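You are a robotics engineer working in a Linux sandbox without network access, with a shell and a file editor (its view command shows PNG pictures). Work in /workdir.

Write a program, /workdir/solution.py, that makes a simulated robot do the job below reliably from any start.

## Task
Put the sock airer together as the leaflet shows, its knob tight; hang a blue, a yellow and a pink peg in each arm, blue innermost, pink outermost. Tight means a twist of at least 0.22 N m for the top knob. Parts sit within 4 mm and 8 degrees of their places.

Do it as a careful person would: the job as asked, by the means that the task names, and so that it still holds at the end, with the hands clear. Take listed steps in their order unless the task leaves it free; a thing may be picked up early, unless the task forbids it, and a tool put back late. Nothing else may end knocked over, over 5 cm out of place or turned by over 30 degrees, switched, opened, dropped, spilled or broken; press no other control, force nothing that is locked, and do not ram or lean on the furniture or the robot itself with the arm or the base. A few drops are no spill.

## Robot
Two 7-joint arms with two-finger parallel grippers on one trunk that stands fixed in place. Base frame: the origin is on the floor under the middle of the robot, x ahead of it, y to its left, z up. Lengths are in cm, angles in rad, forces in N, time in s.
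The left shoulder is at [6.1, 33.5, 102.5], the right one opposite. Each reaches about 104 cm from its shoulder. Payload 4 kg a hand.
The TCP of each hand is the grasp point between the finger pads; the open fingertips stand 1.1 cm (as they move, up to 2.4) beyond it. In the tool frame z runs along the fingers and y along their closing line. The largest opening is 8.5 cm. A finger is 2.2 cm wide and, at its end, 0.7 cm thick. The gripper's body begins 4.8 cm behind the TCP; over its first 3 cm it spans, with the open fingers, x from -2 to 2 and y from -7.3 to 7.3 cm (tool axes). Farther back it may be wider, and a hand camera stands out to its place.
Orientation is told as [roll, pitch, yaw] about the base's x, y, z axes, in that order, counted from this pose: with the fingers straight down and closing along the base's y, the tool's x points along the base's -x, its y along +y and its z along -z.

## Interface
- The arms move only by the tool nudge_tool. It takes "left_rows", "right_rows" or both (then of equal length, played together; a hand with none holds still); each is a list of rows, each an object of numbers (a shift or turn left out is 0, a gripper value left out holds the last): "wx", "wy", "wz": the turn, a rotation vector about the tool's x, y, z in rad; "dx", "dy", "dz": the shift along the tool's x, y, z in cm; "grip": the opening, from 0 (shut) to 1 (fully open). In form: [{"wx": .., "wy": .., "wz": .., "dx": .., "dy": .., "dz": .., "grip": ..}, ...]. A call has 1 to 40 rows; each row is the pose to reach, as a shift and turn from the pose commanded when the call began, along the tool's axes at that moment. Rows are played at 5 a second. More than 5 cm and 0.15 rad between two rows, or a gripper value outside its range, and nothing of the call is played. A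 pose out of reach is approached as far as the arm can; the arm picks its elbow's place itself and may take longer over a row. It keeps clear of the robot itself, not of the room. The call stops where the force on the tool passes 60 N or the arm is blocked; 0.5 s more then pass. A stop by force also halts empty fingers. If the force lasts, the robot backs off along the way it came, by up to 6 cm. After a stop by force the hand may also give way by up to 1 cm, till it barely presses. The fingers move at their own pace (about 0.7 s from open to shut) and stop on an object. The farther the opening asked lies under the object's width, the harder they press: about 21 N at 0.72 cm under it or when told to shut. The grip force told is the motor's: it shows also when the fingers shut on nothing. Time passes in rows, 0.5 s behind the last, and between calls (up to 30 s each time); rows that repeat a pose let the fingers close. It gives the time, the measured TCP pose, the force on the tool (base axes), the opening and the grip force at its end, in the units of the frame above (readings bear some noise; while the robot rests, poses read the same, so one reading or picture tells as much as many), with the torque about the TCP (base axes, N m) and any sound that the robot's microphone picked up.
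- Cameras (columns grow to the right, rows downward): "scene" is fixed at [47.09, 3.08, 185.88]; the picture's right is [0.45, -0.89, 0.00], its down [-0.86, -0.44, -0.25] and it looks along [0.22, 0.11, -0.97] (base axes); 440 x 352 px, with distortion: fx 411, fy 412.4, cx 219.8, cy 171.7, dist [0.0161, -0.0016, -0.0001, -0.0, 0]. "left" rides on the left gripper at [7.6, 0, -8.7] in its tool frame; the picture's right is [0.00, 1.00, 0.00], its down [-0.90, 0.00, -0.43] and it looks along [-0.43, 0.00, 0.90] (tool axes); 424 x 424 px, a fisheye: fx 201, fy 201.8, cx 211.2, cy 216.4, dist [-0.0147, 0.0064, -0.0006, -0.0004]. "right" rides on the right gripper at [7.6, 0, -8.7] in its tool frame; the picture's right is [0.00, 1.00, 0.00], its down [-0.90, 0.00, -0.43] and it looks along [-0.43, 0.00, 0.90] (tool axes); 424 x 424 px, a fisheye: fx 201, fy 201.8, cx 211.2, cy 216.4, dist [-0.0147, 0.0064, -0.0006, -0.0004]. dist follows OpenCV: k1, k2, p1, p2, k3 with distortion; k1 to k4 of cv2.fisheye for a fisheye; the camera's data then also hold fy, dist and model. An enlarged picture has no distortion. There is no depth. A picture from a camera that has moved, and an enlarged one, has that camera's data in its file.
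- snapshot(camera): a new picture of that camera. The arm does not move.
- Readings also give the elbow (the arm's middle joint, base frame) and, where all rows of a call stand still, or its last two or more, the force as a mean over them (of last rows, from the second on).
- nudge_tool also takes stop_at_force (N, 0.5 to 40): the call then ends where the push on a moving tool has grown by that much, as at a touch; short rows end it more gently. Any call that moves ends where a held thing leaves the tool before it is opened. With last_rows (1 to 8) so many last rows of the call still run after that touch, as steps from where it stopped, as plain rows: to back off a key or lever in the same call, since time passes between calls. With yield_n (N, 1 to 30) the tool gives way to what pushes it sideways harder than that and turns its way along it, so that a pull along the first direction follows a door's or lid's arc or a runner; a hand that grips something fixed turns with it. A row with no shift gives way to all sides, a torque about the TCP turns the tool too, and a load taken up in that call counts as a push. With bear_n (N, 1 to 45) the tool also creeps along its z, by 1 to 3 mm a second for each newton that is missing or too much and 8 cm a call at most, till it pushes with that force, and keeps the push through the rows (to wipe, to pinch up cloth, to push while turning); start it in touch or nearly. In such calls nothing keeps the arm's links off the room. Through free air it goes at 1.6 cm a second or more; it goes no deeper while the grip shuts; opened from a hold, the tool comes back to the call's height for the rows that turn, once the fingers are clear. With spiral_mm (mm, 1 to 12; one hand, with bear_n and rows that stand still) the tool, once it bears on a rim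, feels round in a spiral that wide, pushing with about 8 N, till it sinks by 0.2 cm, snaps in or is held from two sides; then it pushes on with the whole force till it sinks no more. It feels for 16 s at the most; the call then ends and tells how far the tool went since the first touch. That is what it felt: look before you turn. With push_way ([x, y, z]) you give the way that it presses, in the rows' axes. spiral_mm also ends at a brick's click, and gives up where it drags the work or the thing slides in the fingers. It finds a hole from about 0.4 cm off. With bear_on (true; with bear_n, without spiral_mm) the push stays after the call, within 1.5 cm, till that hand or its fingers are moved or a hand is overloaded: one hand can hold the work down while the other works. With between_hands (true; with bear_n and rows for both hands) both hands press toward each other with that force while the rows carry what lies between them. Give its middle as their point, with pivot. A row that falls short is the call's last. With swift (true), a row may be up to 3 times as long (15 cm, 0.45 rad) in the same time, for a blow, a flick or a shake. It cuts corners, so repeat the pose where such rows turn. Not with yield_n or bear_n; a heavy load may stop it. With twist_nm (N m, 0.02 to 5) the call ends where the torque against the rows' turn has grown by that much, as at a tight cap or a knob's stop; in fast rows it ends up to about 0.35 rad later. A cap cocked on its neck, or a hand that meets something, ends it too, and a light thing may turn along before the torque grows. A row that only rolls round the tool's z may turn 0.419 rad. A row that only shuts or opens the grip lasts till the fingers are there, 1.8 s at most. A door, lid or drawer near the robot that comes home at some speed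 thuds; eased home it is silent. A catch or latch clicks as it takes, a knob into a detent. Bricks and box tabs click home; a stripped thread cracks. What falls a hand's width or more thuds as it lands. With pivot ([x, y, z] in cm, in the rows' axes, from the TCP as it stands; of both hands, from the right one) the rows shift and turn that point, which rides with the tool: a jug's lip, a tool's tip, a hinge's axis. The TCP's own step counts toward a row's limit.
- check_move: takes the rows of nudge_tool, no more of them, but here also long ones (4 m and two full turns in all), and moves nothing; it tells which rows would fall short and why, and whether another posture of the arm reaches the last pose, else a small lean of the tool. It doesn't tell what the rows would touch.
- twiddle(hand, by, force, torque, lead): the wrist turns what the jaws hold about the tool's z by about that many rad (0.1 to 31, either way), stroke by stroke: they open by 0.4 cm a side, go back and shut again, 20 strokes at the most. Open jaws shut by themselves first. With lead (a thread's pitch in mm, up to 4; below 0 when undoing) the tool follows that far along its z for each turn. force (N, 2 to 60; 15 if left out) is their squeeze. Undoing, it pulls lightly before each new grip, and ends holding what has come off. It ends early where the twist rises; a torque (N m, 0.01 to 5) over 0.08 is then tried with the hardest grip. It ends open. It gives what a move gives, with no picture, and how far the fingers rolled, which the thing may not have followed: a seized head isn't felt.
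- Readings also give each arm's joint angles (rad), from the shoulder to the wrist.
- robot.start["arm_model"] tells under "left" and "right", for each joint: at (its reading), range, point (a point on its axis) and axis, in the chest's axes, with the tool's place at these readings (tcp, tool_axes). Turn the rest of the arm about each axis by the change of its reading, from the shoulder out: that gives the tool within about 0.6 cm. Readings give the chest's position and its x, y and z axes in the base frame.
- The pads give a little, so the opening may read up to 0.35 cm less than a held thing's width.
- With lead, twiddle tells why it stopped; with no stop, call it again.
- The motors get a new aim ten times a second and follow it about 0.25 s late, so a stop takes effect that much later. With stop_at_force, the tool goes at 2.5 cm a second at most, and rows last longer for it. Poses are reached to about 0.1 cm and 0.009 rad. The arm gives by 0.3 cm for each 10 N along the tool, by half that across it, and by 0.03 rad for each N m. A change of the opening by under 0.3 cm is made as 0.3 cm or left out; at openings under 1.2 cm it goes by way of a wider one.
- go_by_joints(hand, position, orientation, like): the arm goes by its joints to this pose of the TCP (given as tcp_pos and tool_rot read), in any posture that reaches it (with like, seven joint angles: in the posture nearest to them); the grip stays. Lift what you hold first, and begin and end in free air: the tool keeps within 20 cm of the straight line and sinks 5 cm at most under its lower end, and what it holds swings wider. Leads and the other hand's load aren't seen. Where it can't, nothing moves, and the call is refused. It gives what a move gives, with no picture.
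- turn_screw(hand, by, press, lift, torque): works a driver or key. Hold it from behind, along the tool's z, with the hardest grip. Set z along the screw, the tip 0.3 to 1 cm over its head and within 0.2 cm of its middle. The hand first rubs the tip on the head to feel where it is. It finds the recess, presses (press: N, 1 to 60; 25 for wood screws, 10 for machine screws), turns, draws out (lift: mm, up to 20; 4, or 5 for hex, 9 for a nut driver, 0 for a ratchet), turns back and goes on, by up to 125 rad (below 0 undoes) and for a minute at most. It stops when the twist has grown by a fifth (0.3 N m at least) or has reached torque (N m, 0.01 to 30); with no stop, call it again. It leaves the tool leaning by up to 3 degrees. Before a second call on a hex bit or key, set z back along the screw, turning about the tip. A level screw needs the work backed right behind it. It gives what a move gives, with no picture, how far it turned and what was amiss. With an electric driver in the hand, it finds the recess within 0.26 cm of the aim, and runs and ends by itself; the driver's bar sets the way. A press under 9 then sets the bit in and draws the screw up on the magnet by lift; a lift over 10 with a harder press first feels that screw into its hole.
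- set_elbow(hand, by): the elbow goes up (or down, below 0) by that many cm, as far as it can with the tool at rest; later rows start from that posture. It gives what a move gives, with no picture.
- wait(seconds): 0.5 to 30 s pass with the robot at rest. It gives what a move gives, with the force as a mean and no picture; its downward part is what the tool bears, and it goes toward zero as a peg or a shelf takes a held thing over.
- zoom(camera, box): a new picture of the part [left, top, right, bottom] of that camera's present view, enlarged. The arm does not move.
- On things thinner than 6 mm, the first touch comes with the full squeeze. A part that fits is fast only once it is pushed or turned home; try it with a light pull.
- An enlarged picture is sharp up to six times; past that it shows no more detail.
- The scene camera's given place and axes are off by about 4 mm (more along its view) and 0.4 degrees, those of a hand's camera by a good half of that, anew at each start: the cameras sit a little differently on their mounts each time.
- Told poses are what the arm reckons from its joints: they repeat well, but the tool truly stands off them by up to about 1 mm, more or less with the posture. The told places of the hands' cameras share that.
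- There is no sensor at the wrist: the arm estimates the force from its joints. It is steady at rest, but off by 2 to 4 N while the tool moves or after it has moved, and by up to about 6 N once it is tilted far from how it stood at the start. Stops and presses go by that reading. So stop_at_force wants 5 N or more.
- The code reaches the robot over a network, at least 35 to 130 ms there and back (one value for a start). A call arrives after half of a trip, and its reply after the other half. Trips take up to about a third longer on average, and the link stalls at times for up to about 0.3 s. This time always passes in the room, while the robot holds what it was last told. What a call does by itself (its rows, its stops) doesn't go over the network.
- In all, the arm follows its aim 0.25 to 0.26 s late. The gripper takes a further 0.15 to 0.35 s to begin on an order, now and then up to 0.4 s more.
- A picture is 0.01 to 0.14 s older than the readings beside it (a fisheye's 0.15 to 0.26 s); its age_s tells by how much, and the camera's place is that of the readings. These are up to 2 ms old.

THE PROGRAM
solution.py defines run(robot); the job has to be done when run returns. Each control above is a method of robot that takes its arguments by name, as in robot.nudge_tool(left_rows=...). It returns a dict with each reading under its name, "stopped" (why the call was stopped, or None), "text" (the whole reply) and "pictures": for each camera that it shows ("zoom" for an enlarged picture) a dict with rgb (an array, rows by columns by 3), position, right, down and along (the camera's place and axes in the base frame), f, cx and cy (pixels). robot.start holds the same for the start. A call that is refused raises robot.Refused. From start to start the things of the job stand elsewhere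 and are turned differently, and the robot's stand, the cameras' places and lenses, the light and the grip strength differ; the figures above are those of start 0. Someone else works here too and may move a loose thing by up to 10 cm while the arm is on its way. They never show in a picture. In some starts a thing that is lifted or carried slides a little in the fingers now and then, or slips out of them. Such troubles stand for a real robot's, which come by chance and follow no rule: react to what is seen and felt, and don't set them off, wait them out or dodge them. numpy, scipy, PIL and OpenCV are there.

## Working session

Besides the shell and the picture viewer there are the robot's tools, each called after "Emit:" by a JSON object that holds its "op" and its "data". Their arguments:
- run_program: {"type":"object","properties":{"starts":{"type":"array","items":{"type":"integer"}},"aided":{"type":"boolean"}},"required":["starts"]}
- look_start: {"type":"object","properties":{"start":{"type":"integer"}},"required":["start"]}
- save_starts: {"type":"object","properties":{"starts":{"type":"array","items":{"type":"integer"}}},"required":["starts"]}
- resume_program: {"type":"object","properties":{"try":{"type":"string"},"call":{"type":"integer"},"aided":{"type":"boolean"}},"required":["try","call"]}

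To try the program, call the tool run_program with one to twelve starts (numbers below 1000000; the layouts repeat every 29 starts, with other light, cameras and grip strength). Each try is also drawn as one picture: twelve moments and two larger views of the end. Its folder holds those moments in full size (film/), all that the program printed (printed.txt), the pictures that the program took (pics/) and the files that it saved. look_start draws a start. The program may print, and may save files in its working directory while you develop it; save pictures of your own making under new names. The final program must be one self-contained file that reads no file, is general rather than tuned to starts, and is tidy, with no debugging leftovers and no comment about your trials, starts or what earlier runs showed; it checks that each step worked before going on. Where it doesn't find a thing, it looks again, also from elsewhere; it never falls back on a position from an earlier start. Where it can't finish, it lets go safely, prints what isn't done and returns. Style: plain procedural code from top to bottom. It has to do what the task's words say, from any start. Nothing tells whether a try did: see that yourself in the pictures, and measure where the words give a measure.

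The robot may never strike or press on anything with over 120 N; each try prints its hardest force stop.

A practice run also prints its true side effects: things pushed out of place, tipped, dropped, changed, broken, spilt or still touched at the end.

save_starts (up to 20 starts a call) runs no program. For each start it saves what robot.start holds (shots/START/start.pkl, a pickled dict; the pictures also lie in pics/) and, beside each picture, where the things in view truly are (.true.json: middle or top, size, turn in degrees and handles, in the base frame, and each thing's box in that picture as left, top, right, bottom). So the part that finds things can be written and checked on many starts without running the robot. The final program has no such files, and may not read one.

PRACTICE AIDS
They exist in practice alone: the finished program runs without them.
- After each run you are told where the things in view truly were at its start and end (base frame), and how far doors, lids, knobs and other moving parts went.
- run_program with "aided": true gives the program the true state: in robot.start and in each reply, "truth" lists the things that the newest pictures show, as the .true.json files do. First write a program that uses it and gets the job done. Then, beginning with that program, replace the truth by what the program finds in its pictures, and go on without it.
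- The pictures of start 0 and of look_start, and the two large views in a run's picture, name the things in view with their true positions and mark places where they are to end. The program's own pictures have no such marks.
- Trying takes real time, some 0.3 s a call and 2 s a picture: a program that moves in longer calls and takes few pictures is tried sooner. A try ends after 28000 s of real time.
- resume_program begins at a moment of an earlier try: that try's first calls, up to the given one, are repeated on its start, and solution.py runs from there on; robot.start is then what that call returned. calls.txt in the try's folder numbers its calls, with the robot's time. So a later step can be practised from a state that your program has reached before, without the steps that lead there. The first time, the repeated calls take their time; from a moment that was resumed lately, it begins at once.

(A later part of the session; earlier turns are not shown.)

```bash
cd /workdir && cat src/40_survey.py
```

```text
# ---------------------------------------------------------------- finding the things

# The ways in which each kind of thing can lie, as turns from upright.
RESTS = {"board": [0 * X], "foot": [0 * X], "post": [90 * DEG * X], "hub": [0 * X, 90 * DEG * X],
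         "arm": [k * 45 * DEG * X for k in range(8)], "knob": [0 * X, 90 * DEG * X, 180 * DEG * X],
         "peg": [90 * DEG * X, 90 * DEG * Y, 180 * DEG * X]}
FLAT = (10, 10, 0.01, 0.001, 0.001, 0.5)
TUMBLED = (10, 10, 1.0, 0.3, 0.3, 0.5)
UNROLLED = (1, 1, 1, 0.002, 0.2, 0.2)
STANDING = (1, 1, 0.03, 0.01, 0.01, 0.05)
SEEN = 0.38
TABLE_TOP = boxes((-100, 200, -200, 200, TABLE - 50, TABLE))


def things(*statuses, kind=None):
    return [thing for thing in state["things"] if thing["status"] in statuses and kind in (None, thing["kind"])]


def add_thing(kind, colour, where=np.eye(4), status="missing"):
    name = f"{colour} peg" if kind == "peg" else kind
    state["things"].append({"number": len(state["things"]), "name": name, "kind": kind, "colour": colour,
                            "pose": where, "status": status, "standing": kind in ("peg", "post"),
                            "host": None, "shunned": 0.0, "misses": 0})


def layers_for(thing, view):
    """The view tinted for a thing; the post, and whatever is held, take on the colours round them."""
    if thing["kind"] == "peg":
        return tinted(view, thing["colour"], 0.08 if thing["status"] == "held" else 0.02)
    if thing["kind"] == "post" or thing["status"] == "held":
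        return tinted(view, "any")
    return tinted(view, thing["colour"], 0.2 if thing["kind"] == "knob" else 0.02)


def solids_of(group, key="solids"):
    return np.concatenate([NO_BOXES] + [placed(thing["pose"], SHAPES[thing["kind"]][key]) for thing in group])


def limbs(hand):
    """Boxes round one of the robot's arms and its gripper."""
    joints = [SHOULDER[hand], reading(hand, "elbow"), SHOULDER[hand] + wrist_of(hand, tool(hand))]
    links = [placed(pose(a, turn(turn_onto(Z, unit(b - a)))), boxes((-5, 5, -5, 5, -5, length(b - a) + 5)))
             for a, b in zip(joints, joints[1:])]
    return np.concatenate(links + [placed(tool(hand), hand_solids(reading(hand, "opening")))])


def present_but(*subjects):
    return [thing for thing in things("loose", "fitted", "held") if thing not in subjects]


def screened(view, *subjects):
    """The view, knowing of all that may hide the subjects in it."""
    robot = [placed(tool(hand), finger_screens(reading(hand, "opening"))) if hand == view["camera"] else limbs(hand)
             for hand in HANDS]
    view["blockers"] = np.concatenate([TABLE_TOP, solids_of(present_but(*subjects), "core")] + robot)
    return view


def blank_view(eye, blockers):
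    """A view without a picture, wide enough for anything, to tell what an eye would see."""
    return {"pose": eye, "f": 1.0, "centre": np.full(2, 50.0), "rgb": np.zeros((100, 100)), "blockers": blockers}


def in_sight(thing, view):
    """The share of a thing's edges that nothing hides in the view."""
    shown, total = (len(visible_edges(SHAPES[thing["kind"]], thing["pose"], one)[0])
                    for one in (screened(view, thing), blank_view(view["pose"], NO_BOXES)))
    return shown / max(total, 1)


def laid(kind, point, rotation):
    """The pose of a thing that lies turned that way with its middle over the point."""
    where = pose(point - rotation @ SHAPES[kind]["middle"], rotation)
    ground = TABLE if kind in ("board", "foot") else BOARD
    return shifted(where, Z * (ground - corners(placed(where, SHAPES[kind]["solids"]))[..., 2].min()))


def levelled(kind, where):
    """The pose, turned about the thing's middle until it lies on a face; an arm is only rolled."""
    up = unit(where[2, :3] * (kind != "arm", 1, 1))
    face = np.sign(up) * (np.arange(3) == np.abs(up).argmax())
    middle = pose(SHAPES[kind]["middle"])
    return where @ middle @ pose(rotation=turn(turn_onto(face, up))) @ inverse(middle)


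def turned_right(match, view, layers, lying):
    """Of the four ways in which an arm's bar fills one place, that which the view and its supports bear out."""
    halves = [np.r_[boxes((-6.8, 0, -1.1, 1.1, -0.4, 0.4)), SHAPES["arm"]["solids"][1:]],
              boxes((-1.2, 6.8, -1.1, 1.1, -0.4, 0.4))]
    doubt = 0.01 * apart(view["pose"], match.pose)[0]

    def merit(way):
        gaps = [abs(clearance(placed(way.pose, half), view["blockers"])) for half in halves if lying]
        return way.evidence - sum(max(gap - doubt, 0) / doubt for gap in gaps)

    flips = [pose(rotation=turn(np.pi * axis)) for axis in (0 * X, X, Y, Z)]
    return max((rated(SHAPES["arm"], match.pose @ flip, view, layers) for flip in flips), key=merit)


def grounded(kind, match, view):
    """The match, shifted a little along the line of sight until the thing rests on what is under it."""
    sight = match.pose[:3, 3] - view["pose"][:3, 3]
    poses = [shifted(match.pose, share * sight) for share in np.linspace(0.016, -0.016, 25)]
    free = gaps(placed(poses, SHAPES[kind]["solids"]), view["blockers"], 1).reshape(25, -1).min(1) > 0.02
    return match if free[0] or not free.any() else match._replace(pose=poses[free.argmax()])


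def locate_lying(kind, guesses, view, layers, span):
    """Like locate, for a thing that lies flat unless the view clearly tells otherwise."""
    model = SHAPES[kind]
    if kind in ("board", "foot"):
        return locate(model, guesses, view, layers, span, FLAT)
    free = locate(model, guesses, view, layers, span, TUMBLED)
    if kind == "arm":
        free = turned_right(free, view, layers, True)
        flat = grounded(kind, locate(model, [levelled(kind, free.pose)], view, layers, 0.2, UNROLLED, free.pose), view)
    else:
        level = levelled(kind, free.pose)
        sight = apply(level, model["middle"]) - view["pose"][:3, 3]
        lowest = corners(placed(level, model["solids"]))[..., 2].min()
        guesses = [shifted(level, sight * (ground - lowest) / sight[2]) for ground in (BOARD, TABLE)]
        flat = locate(model, guesses, view, layers, 0.3, FLAT)
    return flat if flat.evidence > 0.94 * free.evidence - 0.4 else grounded(kind, free, view)


def find_again(thing, view, span=1.5):
    """Measures a loose thing near its last place; tells whether it is there."""
    kind, layers = thing["kind"], layers_for(thing, view)
    if thing["standing"]:
        match = locate(SHAPES[kind], [thing["pose"]], screened(view, thing), layers, span, STANDING)
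    else:
        turns = {"arm": [turn(roll) for roll in RESTS["arm"]], "peg": [np.eye(3), turn(Z * 90 * DEG)]}.get(kind, [np.eye(3)])
        guesses = [thing["pose"] @ pose(rotation=rotation) for rotation in turns]
        match = locate_lying(kind, guesses, screened(view, thing), layers, span)
    moved = length(apply(match.pose, SHAPES[kind]["middle"]) - apply(thing["pose"], SHAPES[kind]["middle"])) > 0.7
    found = match.share > SEEN + 0.17 * moved
    if found:
        thing["pose"] = match.pose
    return found


def blot(view, layers, solids):
    """Takes the colour out of the view where the solids are."""
    mask = np.ones(layers.shape[:2], np.uint8)
    for outline in project(view, corners(solids)):
        cv2.fillConvexPoly(mask, cv2.convexHull(np.clip(outline, -9999, 9999).astype(np.int32)), 0)
    layers[..., 3] *= mask


def blobs(view, layers, kind):
    """Where on the table patches of colour lie that could be a thing of that kind."""
    eye = view["pose"]
    area = {"board": 600, "foot": 170, "hub": 24, "arm": 18, "knob": 12, "peg": 5, "post": 20}[kind]
    mask = cv2.morphologyEx((layers[..., 3] > 0.5).astype(np.uint8), cv2.MORPH_OPEN, np.ones((5, 5), np.uint8))
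    found = []
    for contour in cv2.findContours(mask, cv2.RETR_LIST, cv2.CHAIN_APPROX_SIMPLE)[0]:
        centre, sides, _ = cv2.minAreaRect(contour)
        ray = eye[:3, :3] @ np.r_[(centre - view["centre"]) / view["f"], 1]
        point = eye[:3, 3] + ray * (BOARD + 1 - eye[2, 3]) / min(ray[2], -0.05)
        scale = pixel_scale(view, point)
        if 0.3 < cv2.contourArea(contour) / scale ** 2 / area < 12 and (kind == "board" or on_table(point)):
            found.append((point, np.clip(abs(max(sides) / scale / 2 - SHAPES[kind]["radius"]) + 1.5, 2, 12)))
    return found


def on_table(point):
    places = [apply(inverse(board["pose"]), point) for board in things("loose", kind="board")]
    return any(abs(x) < 36 and -12 < y < 42 for x, y, _ in places)


def seek(group, view, leeway):
    """Looks all over the view for missing things that are alike."""
    kind, colour = group[0]["kind"], group[0]["colour"]
    layers = tinted(view, colour, leeway)
    blot(view, layers, grown(solids_of(t for t in things("loose", "fitted") if t["colour"] == colour), 0.35))
    yaws = np.linspace(0, 2 * np.pi, int(7 * SHAPES[kind]["radius"]), endpoint=False)
    for thing in group:
        best = Match(0, SEEN, None)
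        for point, span in blobs(view, layers, kind):
            guesses = [laid(kind, point, turn(Z * yaw) @ turn(rest)) for rest in RESTS[kind] for yaw in yaws]
            best = max(best, locate_lying(kind, guesses, screened(view), layers, span), key=lambda m: m.share)
            if best.share > 0.62:
                break
        if best.pose is None:
            return
        thing.update(pose=best.pose, status="loose", standing=False)
        blot(view, layers, grown(solids_of([thing]), 0.35))


def seek_standing(group, view):
    """Looks for pegs in the racks, or for the post in its stand."""
    kind, layers = group[0]["kind"], layers_for(group[0], view)
    places = [board["pose"] @ place for board in things("loose", kind="board") for place in HOLDERS[kind]]
    matches = [locate(SHAPES[kind], [place], screened(view), layers, 0.7, STANDING) for place in places
               if all(apart(place, thing["pose"])[0] > 2 for thing in things("loose", kind=kind))]
    for thing, match in zip(group, sorted(matches, key=lambda match: -match.share)):
        if match.share > SEEN:
            thing.update(pose=match.pose, status="loose")


def relocate(thing, where):
    """Notes a new pose of a thing; what is fitted on it goes along."""
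    for guest in things("fitted"):
        if guest["host"] is thing:
            relocate(guest, where @ inverse(thing["pose"]) @ guest["pose"])
    thing["pose"] = where


def lose(thing):
    """Notes that a thing is gone, with all that was fitted on it."""
    for guest in things("fitted"):
        if guest["host"] is thing:
            lose(guest)
    for seat in state["seats"]:
        if seat["part"] is thing:
            seat.update(part=None, done=False)
    thing.update(status="missing", host=None, pose=np.eye(4), standing=False, shunned=0.0, misses=0)


def find_airer(view):
    """Measures what is built so far as one body, wherever it may have been pushed."""
    built = things("fitted")
    foot = built[0]["pose"]
    model = joined([(SHAPES[thing["kind"]], inverse(foot) @ thing["pose"]) for thing in built])
    layers = np.maximum(tinted(view, "white"), tinted(view, "mint"))
    for span, yaws in ((1.5, [0]), (12, np.arange(-45, 45, 4) * DEG)):
        match = locate(model, [foot @ spin(yaw) for yaw in yaws], screened(view, *built), layers, span, FLAT)
        if match.share > SEEN:
            relocate(built[0], match.pose)
            return


def missing(name):
    return [thing for thing in things("missing") if thing["name"] == name]


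def survey(view, leeway=0.0):
    """Measures anew the things that the view shows well, and seeks the missing ones in it."""
    if things("fitted") and in_sight(things("fitted")[0], view) > 0.3:
        find_airer(view)
    for thing in things("loose"):
        shown = in_sight(thing, view)
        if shown > 0.4 and not find_again(thing, view) and shown > 0.6:
            thing["status"] = "missing"
    for name in dict.fromkeys(thing["name"] for thing in things("missing")):
        untouched = [thing for thing in missing(name) if thing["standing"]]
        if untouched:
            seek_standing(untouched, view)
        if missing(name):
            seek(missing(name), view, leeway)


def balance(view, share):
    """Sets the camera's colours so that the table's wood, the brighter half of the view's middle, has its true hue."""
    middle = slice(*(int(len(view["rgb"]) * (1 + side * share) / 2) for side in (-1, 1)))
    values = chroma(view["rgb"][middle, middle]).reshape(-1, 3)
    green, blue, _ = np.median(values[values[:, 2] >= np.median(values[:, 2])], 0) - (-0.16, -0.43, 0)
    gains = np.exp([green, 0, green - blue]).astype(np.float32)
    state["gains"][view["camera"]] *= gains
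    view["rgb"] *= gains


def align(view, model, where, span, slack):
    """Corrects the camera's place by how far a model whose pose is known seems to be off."""
    eye = camera_pose(view["camera"])
    match = locate(model, [where], view, tinted(view, "any"), span, slack, eye)
    if match.share > SEEN:
        state["correction"][view["camera"]] @= inverse(eye) @ where @ inverse(match.pose) @ eye
    return match.share > SEEN


def list_things():
    state["things"] = []
    for kind, colour, count in (("board", "brown", 2), ("foot", "white", 1), ("post", "white", 1),
                                ("hub", "white", 1), *(("peg", colour, 4) for colour in SLOTS),
                                ("arm", "mint", 4), ("knob", "dark", 1)):
        for _ in range(count):
            add_thing(kind, colour)
```

```bash
cd /workdir && cat src/50_plan.py src/60_move.py
```

```text
# ---------------------------------------------------------------- choosing grasps

FINGER_ROOM = 0.9
HOVER = pose((0, 0, -6))
HANDOVER_COST = 4.0
# How many like positions a part has in its seat, and how far above the seat it first meets its host.
SYMMETRY = {"foot": 1, "post": 4, "hub": 4, "arm": 1, "knob": 12, "peg": 2}
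ENTRY = {"foot": 0.0, "post": 3.0, "hub": 4.4, "arm": 2.0, "knob": 1.4, "peg": 4.6}


def fan(site, closing, inward, width, depths, most_lean, cost=0.0, room=FINGER_ROOM):
    """Grasps that lean about the closing line; the fingers pass the site by depth in the inward direction."""
    grasps = []
    for lean, depth, side in itertools.product(np.arange(-most_lean, most_lean + 1, 15) * DEG, depths, (1, -1)):
        along = turn(lean * closing) @ inward
        tip = site + inward * (depth - 0.45 - 0.65 * abs(np.sin(lean))) + 0.45 * along
        rotation = np.c_[side * np.cross(closing, along), side * closing, along]
        grasps.append((pose(tip - fingertip(width) * along, rotation), width, width + room, cost))
    return grasps


def grasp_list(kind):
    sideways = [(X, Y), (X, -Y), (Y, X), (Y, -X)]
    if kind == "foot":
        fans = [fan(3.7 * Z, closing, -Z, 3.2, [1.2], 45) for closing in (X, Y)]
    elif kind == "post":
        fans = [fan(12.5 * Z, closing, -Z, 1.6, [1.3], 30) for closing in (X, Y)]
        fans += [fan(z * Z, *way, 1.6, [0.65, 1.3], 60) for way in sideways for z in (3, 7.5, 11.5)]
    elif kind == "hub":
        fans = [fan(aside * np.cross(closing, Z), closing, inward, 5.6, [0.2, 0.8], 60, abs(aside))
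                for closing in (X, Y) for inward in (Z, -Z) for aside in (-1.6, 0, 1.6)]
        fans += [fan(0 * Z, *way, 5.6, [-0.8], 30, 1.0) for way in sideways]
    elif kind == "knob":
        fans = [fan(0.8 * Z, turn(Z * angle * DEG) @ X, inward, 4.05, [0.55], 75)
                for angle in range(15, 180, 30) for inward in (Z, -Z)]
    elif kind == "peg":
        fans = [fan(-0.7 * Z, Y, -Z, 1.4, [0.45], 60), fan(-0.7 * Z, X, -Z, 2.0, [0.15, 0.45], 60, 0.5)]
        for closing, inward in sideways:
            fans.append(fan(-0.6 * Z, closing, inward, closing @ (2.0, 1.4, 0), [0.5], 60, 0.7))
            fans.append(fan(-4.4 * Z, closing, inward, closing @ (1.4, 0.9, 0), [0.35, 0.6], 60, 0.5))
    else:
        fans = [fan(x * X, Y, inward, 2.2, [0.25, 0.6, 1.1], 75)
                for x in (-5.2, -4.4, -3.4, 0, 3.4, 5.6) for inward in (Z, -Z)]
        fans += [fan(x * X, Z, inward, 0.8, [-0.2, 0.3, 0.9], 60) for x in (-3.9, 0, 3.4, 6) for inward in (Y, -Y)]
        fans += [fan(TENON * X - 1.5 * Z, *way, 1.0, [0.45], 45, 1.0) for way in sideways + [(X, Z), (Y, Z)]]
        for skew, x, side in itertools.product((-0.6, -0.3, 0.3, 0.6), (-5, 0, 5.6), (1, -1)):
            _, across, up = turn(X * skew).T
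            fans.append(fan(x * X, across, side * up, 2.2, [0.6], 30, 6 * abs(skew), 1.1))
            fans.append(fan(x * X, up, side * across, 0.8, [0.4], 30, 6 * abs(skew), 1.8))
            fans.append(fan(x * X, turn(Z * skew) @ Y, side * Z, 2.2, [0.25], 45, 8 * abs(skew), 1 + 3 * abs(skew)))
    return sum(fans, [])


def grasp_table(kind, grasps):
    """The grasps as arrays, with the hand's boxes in the part's frame and costs for holding and for seating."""
    poses, widths, openings, costs = map(np.array, zip(*grasps))
    solids = SHAPES[kind]["solids"]
    hands = np.array([placed(where, hand_solids(opening, width)) for where, width, opening, _ in grasps])
    pad = np.array([(x, 0, -z) for x in np.linspace(-0.95, 0.95, 8) for z in np.arange(0.05, 3, 0.1)])
    points = np.array([apply(where, pad + fingertip(width) * Z) for where, width in zip(poses, widths)])
    local = np.einsum("bak,gpbk->gpba", solids[:, 6:].reshape(-1, 3, 3), points[:, :, None] - solids[:, :3])
    contact = 6.6 * (np.abs(local) < solids[:, 3:6]).all(3).any(2).mean(1)
    palm = gaps(hands[:, 8], solids, 1.0)
    holding = np.where(palm > 0.2, costs + (1.1 / (contact + 0.1)) ** 2, np.inf)

    lean = np.arccos(np.clip(-poses[:, 2, 2], -1, 1))
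    spot = TENON * X * (kind == "arm")
    lever = length((points[:, 95] - spot)[:, :2])
    camera = (poses @ (7.6, 0, -8.7, 1))[:, :2] - spot[:2]
    # The camera should see the end that goes in; an arm's tenon shows from its own side only.
    blindness = np.clip(1 + camera[:, 0] / 6, 0, 1) * 2 if kind == "arm" else np.clip(1 - length(camera) / 7.5, 0, 1)
    seating = (lean / (55 * DEG)) ** 2 + (lever / 2.5) ** 2 + 1.2 * blindness
    return {"poses": poses, "widths": widths, "openings": openings, "hands": hands, "holding": holding,
            "seating": np.where(lean < 80 * DEG, seating, np.inf)}


def obstacles(*subjects):
    """The table, the leaflet behind the boards and all things but the subjects, as boxes."""
    leaflet = placed(bench_frame(), boxes((-34, 34, 37, 70, 0, 10), (-34, 34, 39, 70, 0, 45)))
    known = [thing for thing in things("loose", "fitted", "missing", "fixed") if thing not in subjects]
    return np.concatenate([TABLE_TOP, leaflet, solids_of(known)])


def bench_frame():
    """Midway between the two racks, with x along them and y away from the robot."""
    first, second = (thing["pose"] for thing in state["things"] if thing["kind"] == "board")
    return blend(first, second, 0.5)


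def crowding(hands, solids):
    """A cost for how near each of several sets of the hand's boxes comes to the solids."""
    margins = np.array([0, 0, 0.1, 0.15] * 2 + [0.5] * 6)
    room = gaps(hands.reshape(-1, 15), solids, 1.3).reshape(-1, len(margins)) - margins
    costs = (0.7 * np.exp(-np.maximum(room, 0) / 0.09) + 0.2 * np.maximum(0.8 - room, 0) + 8 * np.maximum(-room, 0))
    return np.where(room.min(1, initial=1) > -0.45, costs.sum(1), np.inf)


def stance_costs(table, where, solids, base, rise):
    """For each hand and grasp, the cost of holding a part there, and of coming and going."""
    poses = where @ table["poses"]
    costs = np.array([base + strain(hand, poses) + 0.2 * strain(hand, shifted(poses, Z * rise))
                      + 0.1 * strain(hand, poses @ pose(-3 * Z)) for hand in HANDS])
    open_ones = np.isfinite(costs).any(0)
    costs[:, open_ones] += crowding(table["hands"][open_ones], placed(inverse(where), solids))
    return costs


def picking_costs(part, solids=None):
    table = state["grasps"][part["kind"]]
    lean = np.arccos(np.clip(-(part["pose"] @ table["poses"])[:, 2, 2], -1, 1))
    base = np.where(lean < 85 * DEG, table["holding"] + part["shunned"] + (lean / (70 * DEG)) ** 2, np.inf)
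    return stance_costs(table, part["pose"], obstacles(part) if solids is None else solids, base, 3)


def like_poses(kind, where):
    return [where @ spin(2 * np.pi * k / SYMMETRY[kind]) for k in range(SYMMETRY[kind])]


def seating_costs(part, where, table):
    """For each like position in the seat, each hand and each grasp, the cost of putting the part in."""
    return np.array([stance_costs(table, one, obstacles(part), table["seating"], ENTRY[part["kind"]] + 1.5)
                     for one in like_poses(part["kind"], where)])


def meeting_poses(kind):
    """Poses over the table in which a part might pass from hand to hand."""
    spots = apply(bench_frame(), [(x, 8, 0) for x in range(-36, 37, 12)])
    spots = sorted(spots, key=lambda spot: max(length(spot - SHOULDER[hand]) for hand in HANDS))[:3]
    turns = Rotation.random(250, random_state=0).as_matrix()
    return np.array([pose(spot + Z * height - rotation @ SHAPES[kind]["middle"], rotation)
                     for spot in spots for height in (20, 30) for rotation in turns])


def meeting_strain(hand, meetings, grasp):
    """The strain of holding the part at each meeting, with the wrist on its own side and well up."""
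    poses = meetings @ grasp
    wrists = wrist_of(hand, poses) + SHOULDER[hand]
    aside = SIDE[hand] * np.cross(unit(meetings[:, :3, 3] * (1, 1, 0)), wrists)[:, 2]
    cost = strain(hand, poses) + 0.2 * strain(hand, poses @ HOVER) + 0.3 * (1 + poses[:, 2, 2]) ** 2
    return np.where((aside > 8) & (wrists[:, 2] > 88), cost + 0.01 * (meetings[:, 2, 3] - 90), np.inf)


def best_handover(part, giver, table, before, after):
    """The cheapest way to pass a part on: its cost, the giver's and taker's grasps, and the meeting pose.

    before holds the costs so far for the giver's grasps in table, after those to come for the taker's.
    """
    taking, meetings, solids = state["grasps"][part["kind"]], meeting_poses(part["kind"]), obstacles(part)
    after = after + taking["holding"] + part["shunned"] + HANDOVER_COST
    takers = np.argsort(after)[:min(np.isfinite(after).sum(), 120)]
    strains = np.array([meeting_strain(OTHER[giver], meetings, grasp) for grasp in taking["poses"][takers]])
    best = np.inf, None, None, None
    for given in np.argsort(before):
        if before[given] + after.min() + 0.5 >= best[0]:
            break
        costs = before[given] + after[takers] + crowding(taking["hands"][takers], grown(table["hands"][given], 0.6))
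        fitting = np.nonzero(costs < best[0])[0]
        costs = costs[fitting, None] + strains[fitting] + meeting_strain(giver, meetings, table["poses"][given])
        for row, meeting in zip(*np.unravel_index(np.argsort(costs, None)[:200], costs.shape)):
            if costs[row, meeting] >= best[0]:
                break
            taken = takers[fitting[row]]
            if clearance(placed(meetings[meeting], np.r_[table["hands"][given], taking["hands"][taken]]), solids) > 3:
                best = costs[row, meeting], given, taken, meetings[meeting]
    return best


def passing_costs(part, giver, after):
    """For a spread of the giver's grasps, the rough cost of passing the part on and having it seated."""
    table = state["grasps"][part["kind"]]
    takers = np.argsort(after + table["holding"])[:25]
    costs = np.full(len(table["poses"]), np.inf)
    firm = np.nonzero(table["holding"] < 1.5)[0]
    for given in np.random.default_rng(0).permutation(firm)[:250]:
        nearness = crowding(table["hands"][takers], grown(table["hands"][given], 0.8))
        costs[given] = HANDOVER_COST + 1.5 + np.min((after + table["holding"])[takers] + nearness)
    return costs


def best_way(part, where, table, before):
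    """How to get a part into its seat from grasps with these costs so far: straight, or by the other hand."""
    totals = before + seating_costs(part, where, table)
    position, side, grasp = np.unravel_index(totals.argmin(), totals.shape)
    best = {"cost": totals.min(), "hand": HANDS[side], "grasp": grasp, "position": position, "meeting": None}
    if part["kind"] == "foot" or best["cost"] < before.min() + HANDOVER_COST + 1.5:
        return best
    after = seating_costs(part, where, state["grasps"][part["kind"]]).min(0)
    for passes, (side, hand) in itertools.product((1, 2), enumerate(HANDS)):
        if before[side].min() + passes * (HANDOVER_COST + 1) + after[(side + passes) % 2].min() < best["cost"]:
            onward = after[1 - side] if passes == 1 else passing_costs(part, OTHER[hand], after[side])
            cost, grasp, taken, meeting = best_handover(part, hand, table, before[side], onward)
            if cost < best["cost"]:
                best = {"cost": cost, "hand": hand, "grasp": grasp, "taken": taken, "meeting": meeting}
    return best


def cheapest_pairing(costs):
    """The least sum of costs[..., part, seat] that gives each part a seat, and the seats in that order."""
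    parts, seats = costs.shape[-2:]
    orders = np.array(list(itertools.permutations(range(seats), parts)))
    sums = costs[..., np.arange(parts), orders].sum(-1)
    return sums.min(-1), orders[sums.argmin(-1)]


def pair_costs(picking, seating):
    """The cost for each part and seat; where no one grasp serves both, that of a handover."""
    straight = (picking[:, None] + seating[..., None, :, :, :]).min((-1, -2))
    passed = picking.min((1, 2))[:, None] + seating.min((-1, -2))[..., None, :] + HANDOVER_COST + 2
    return np.minimum(np.minimum(straight, passed), 99)


def next_pair(parts, seats):
    """Shares like parts out among their seats, and gives the pair that gains least by waiting."""
    kind, homes = parts[0]["kind"], [seat_pose(seat) for seat in seats]
    seating = np.array([seating_costs(parts[0], home, state["grasps"][kind]).min(0) for home in homes])
    in_the_end = np.r_[obstacles(*parts), placed(homes, SHAPES[kind]["solids"])]
    now, later = (pair_costs(np.array([picking_costs(part, solids) for part in parts]), seating)
                  for solids in (None, in_the_end))
    order = cheapest_pairing(now)[1]
    first = (now - 0.8 * later)[np.arange(len(parts)), order].argmin()
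    return parts[first], seats[order[first]]


def building_site(foot):
    """A free place for the foot from which the hands reach the knob and the outer slots best."""
    table, solids = state["grasps"]["peg"], obstacles(foot)[1:]
    picking = np.array([picking_costs(peg) for peg in things("loose", "missing") if peg["colour"] == "pink"])
    upright = np.nonzero(np.isfinite(table["seating"]) & (table["widths"] == 1.4) & (table["holding"] < 0.7))[0]
    slots = np.array([like_poses("peg", spin(k * np.pi / 2) @ pose((13.2, 0, 20.1))) for k in range(4)])
    sites = [(-0.5, foot["pose"])]
    for x, y in itertools.product(range(-8, 9, 2), range(3, 16, 2)):
        spot = bench_frame() @ pose((x, y, TABLE - BOARD))
        path = steps(foot["pose"], pose(spot[:3, 3], foot["pose"][:3, :3]), 2)
        room = clearance(placed(path, SHAPES["foot"]["solids"]), solids)
        if room > 0.7:
            sites += [(0.5 / room, spot @ spin(yaw * DEG)) for yaw in range(0, 90, 15)]

    def cost(site):
        extra, where = site
        x, y, _ = apply(inverse(bench_frame()), where[:3, 3])
        poses = shifted((where @ slots)[:, :, None] @ table["poses"][upright], 6 * Z)
        seating = np.stack([strain(hand, poses).min(1) + table["seating"][upright] for hand in HANDS], 1)
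        top = where[:3, 3] + 25 * Z
        turning = min(strain(hand, facing(top, heading_of(hand, top))) for hand in HANDS)
        pegging = cheapest_pairing(pair_costs(picking[..., upright], seating))[0]
        return extra + min(turning, 50) + 0.4 * pegging + (x / 6) ** 2 - 0.08 * min(y, 11)

    return min(sites, key=cost)[1]


def seat_pose(seat):
    return seat["host"]["part"]["pose"] @ seat["offset"]


def list_seats():
    """The leaflet's steps: each seat names the part that it takes, and lies at an offset on an earlier one."""
    def seat(name, host, offset):
        height = host["height"] + offset[2, 3] if host else TABLE
        return {"name": name, "host": host, "offset": offset, "height": height, "part": None, "done": False}

    foot = seat("foot", None, None)
    post = seat("post", foot, pose(2.2 * Z))
    hub = seat("hub", post, pose(14.6 * Z))
    arms = [seat("arm", hub, spin(k * np.pi / 2) @ pose((8, 0, 1.5))) for k in range(4)]
    pegs = [seat(f"{colour} peg", arm, pose((x, 0, 1.8))) for colour, x in SLOTS.items() for arm in arms]
    return [foot, post, hub, *arms, seat("knob", hub, pose(1.9 * Z)), *pegs]


# ---------------------------------------------------------------- moving about

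HEIGHTS = (0, 82, 88, 94, 100, 106, 112)


def body_of(hand):
    """A gripper and its load as boxes in the tool's frame."""
    load = state["load"][hand]
    carried = placed(load["hold"], SHAPES[load["part"]["kind"]]["solids"]) if load else NO_BOXES
    return np.r_[hand_solids(reading(hand, "opening")), carried]


def cheapest_path(hand, paths):
    """Of several paths, that which is short, easy on the arm and clear of everything, and its cost."""
    other = OTHER[hand]
    body, solids = body_of(hand), np.r_[obstacles(), limbs(other)[:2], placed(tool(other), body_of(other))]

    def cost(path):
        room = gaps(placed(path, body), solids, 2.5).reshape(len(path), -1).min(1)
        awkward = np.minimum(strain(hand, np.array(path)), 100)
        return np.sum(0.02 + 0.1 * (2.5 - room) ** 3 + 10 * (room < 0) + 0.02 * awkward)

    return min(((path, cost(path)) for path in paths), key=lambda pair: pair[1])


def way_out(hand, start, back, height):
    """A path that backs off along the tool and then rises to a height."""
    corner = drawn_in(hand, start @ pose(-back * Z))
    top = drawn_in(hand, shifted(corner, Z * max(height - corner[2, 3], 0)))
    return [start] + steps(start, corner, 1) + steps(corner, top, 1)


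def route(hand, goal, heights):
    """The three legs, up, across and down, of the best way to a pose."""
    best, least = None, np.inf
    for height in heights:
        (up, first), (down, last) = (cheapest_path(hand, [way_out(hand, end, back, height) for back in (0, 7, 14)])
                                     for end in (state["aim"][hand], goal))
        if first + last < least:
            across, middle = cheapest_path(hand, [sweep(hand, up[-1], down[-1], way) for way in (False, True)])
            if first + middle + last < least:
                best, least = (up, across, down[::-1]), first + middle + last
    return best


def travel(hand, goal):
    """Takes the tool to a pose; where the arm can't follow the way there, it goes by its joints, high up."""
    up, across, down = route(hand, goal, HEIGHTS)
    rows = sum((thinned(leg) + leg[-1:] for leg in (up, across, down) if len(leg) > 3 or leg is across), [])
    within_reach = np.isfinite(strain(hand, np.array(across)))
    if not (within_reach[within_reach[:15].argmax():].all() and follow(hand, rows)):
        up, _, down = route(hand, goal, HEIGHTS[-1:])
        follow(hand, thinned(up))
        swing_over(hand, down[0])
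        follow(hand, thinned(down))
    if apart(goal, tool(hand))[0] > 1.5:
        raise Setback(f"the {hand} hand did not get where it was sent")
    slide(hand, goal)


def settle(hand, goal):
    """Goes a short way to a pose, and corrects the aim until the readings agree with it."""
    slide(hand, goal, 1.2)
    for _ in range(2):
        distance, angle = apart(goal, tool(hand))
        if distance > 0.03 or angle > 0.004:
            follow(hand, [state["aim"][hand] @ inverse(tool(hand)) @ goal] * 3)


def withdraw(hand, distance):
    """Takes an open hand slowly away from what lies between its fingers."""
    start = state["aim"][hand]
    ends = [drawn_in(hand, shifted(start, distance * unit(share * Z - (1 - share) * start[:3, 2])))
            for share in (0, 0.5, 1)]
    glide(hand, cheapest_path(hand, [steps(start, end, 1.1) for end in ends])[0])


def park(hand, outward=85 * DEG):
    if apart(rest_pose(hand, outward), tool(hand))[0] > 2:
        travel(hand, rest_pose(hand, outward))


# ---------------------------------------------------------------- looking closely

IN_FINGERS = (0.2, 0.04, 0.2, 0.005, 0.1, 0.005)
SLIPPED = (0.8, 0.04, 0.8, 0.01, 0.1, 0.01)
OFFERED = (0.4, 0.3, 0.4, 0.05, 0.1, 0.05)
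ROLLED = (0.1, 0.1, 0.1, 0.1, 0.01, 0.003)
BUILT = (0.5, 0.5, 0.06, 0.015, 0.015, 0.08)
IN_SEAT = (0.08, 0.08, 0.5, 0.02, 0.02, 0.08)


def close_up(hand, thing, wider=0.0):
    """A view by the hand's camera that just holds a thing, or is wider by an angle."""
    eye, solids = camera_pose(hand)[:3, 3], solids_of([thing])
    rays = unit(corners(grown(solids, 1.0)).reshape(-1, 3) - eye)
    outermost = rays[(rays @ rays.mean(0)).argmin()]
    centre = unit(outermost + rays[(rays @ outermost).argmin()])
    angle = max(0.9 * np.arccos((rays @ centre).min()), 3.8 / length(corners(solids) - eye).min())
    return look(hand, eye + centre, np.tan(min(angle + wider, 0.75)))


def overlook(hand, point, leeway=0.0):
    """Surveys the table round a point with a hand's camera."""
    park(OTHER[hand])
    travel(hand, viewpoint(hand, point - 9 * turn(Z * heading_of(hand, point)) @ X))
    grip(hand, FULL_OPENING)
    survey(look(hand, point, 25, 16), leeway)


def align_by_fingers(hand, point):
    """Finds how the hand's camera sits on its mount, from the open fingers in front of the table."""
    park(OTHER[hand])
    grip(hand, FULL_OPENING)
    travel(hand, viewpoint(hand, point))
    balance(look(hand, point, 25, 8), 1.0)
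    view = look(hand, apply(tool(hand), -Z), 6.3, 31.7)
    return align(view, SHAPES["fingers"], tool(hand), 0.7, (0.3, 0.3, 0.3, 0.005, 0.005, 0.005))


def measure_loose(hand, part):
    if not find_again(part, close_up(hand, part)):
        part["status"] = "missing"
        raise Setback(f"the {part['name']} is not where it was")


def note_hold(part, match):
    if match.share > SEEN:
        holder = holder_of(part)
        part["pose"], state["load"][holder]["hold"] = match.pose, inverse(tool(holder)) @ match.pose


def measure_load(hand, part):
    """Finds with a hand's camera how a part sits in the fingers; the more it has slid, the clearer that must be."""
    holder, model, before = holder_of(part), SHAPES[part["kind"]], part["pose"]
    pads = tool(holder) @ pose((fingertip(state["load"][holder]["width"]) - 0.7) * Z)
    view = screened(close_up(hand, part), part)
    slack, layers = IN_FINGERS if hand == holder else OFFERED, layers_for(part, view)
    match = rated(model, fit(model, before, view, before, slack, pads, (6, 4, 2.5, 2)), view, layers)
    moved = locate(model, [before], view, layers, 0.7, slack, pads)
    if moved.share > match.share + 0.035 and moved.evidence > match.evidence + 0.3:
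        match = moved
    if match.share < 0.55:
        view = screened(close_up(hand, part, 0.2), part)
        guesses = [turned_about(pads, Y * swing, before) for swing in np.linspace(-1.5, 1.5, 31)]
        swung = locate(model, guesses, view, tinted(view, part["colour"], 0.06), 2.0, SLIPPED, pads)
        old, new = (rated(model, one.pose, view, layers_for(part, view)) for one in (match, swung))
        if new.share > max(old.share, match.share) + 0.12 and new.evidence > old.evidence + 1:
            match = new
    note_hold(part, match)


def measure_tenon(hand, arm):
    """The pads leave an arm rolled as it lay; its tenon, where the camera sees it, tells by how much."""
    root = arm["pose"] @ pose(TENON * X)
    if apply(inverse(root), camera_pose(hand)[:3, 3])[0] < -2.5:
        view = screened(look(hand, apply(root, -0.5 * Z), 5.0), arm)
        view.update(rgb=view["rgb"][100:300, 100:300].copy(), centre=view["centre"] - 100)
        guesses = [turned_about(root, X * roll, arm["pose"]) for roll in (0, -0.07, 0.07)]
        match = locate(SHAPES["arm"], guesses, view, tinted(view, "mint", 0.1), 0.2, ROLLED, root)
        if apart(match.pose, arm["pose"])[1] < 0.16:
            note_hold(arm, match)


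def not_found(part):
    """A fitted part that isn't seen is a setback, and the third time in a row it counts as gone."""
    part["misses"] += 1
    if part["misses"] > 2:
        lose(part)
    raise Setback(f"the {part['name']} is not where it was put")


def host_shape(seat):
    """The shape that tells where a seat is, and the things that it is made of."""
    host = seat["host"]["part"]
    return (SHAPES["hub on post"], [host, host["host"]]) if host["kind"] == "hub" else (SHAPES[host["kind"]], [host])


def measure_host(hand, seat):
    """Measures the part that has the seat."""
    model, pieces = host_shape(seat)
    host, slender = pieces[0], pieces[0]["kind"] == "post"
    if slender:
        measure_host(hand, seat["host"])
    yaw = np.arctan2(host["pose"][1, 0], host["pose"][0, 0])
    guess = pose([*host["pose"][:2, 3], seat["host"]["height"]], turn(Z * yaw))
    view = screened(close_up(hand, host), *pieces)
    match = locate(model, [guess], view, layers_for(host, view), 0.2 if slender else 1.0, BUILT, guess)
    if match.share < SEEN:
        not_found(host)
    host["misses"] = 0
    relocate(host, match.pose)


def height_in_seat(hand, part, seat):
    """How far a part that has been let go stands above its place; infinite where it isn't seen there."""
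    measure_host(hand, seat["host"] if part["kind"] == "hub" else seat)
    kind, home = part["kind"], seat_pose(seat)
    view = screened(close_up(hand, part), part)
    yaws = np.arange(0, 60, 15) * DEG if kind == "knob" else [0]
    guesses = [home @ pose(rise * Z) @ spin(yaw) for rise in np.arange(0, ENTRY[kind], 0.5) for yaw in yaws]
    match = locate(SHAPES[kind], guesses, view, layers_for(part, view), 0.4, IN_SEAT, home)
    return max(apply(inverse(home), match.pose[:3, 3])[2], 0) if match.share > SEEN else np.inf
```

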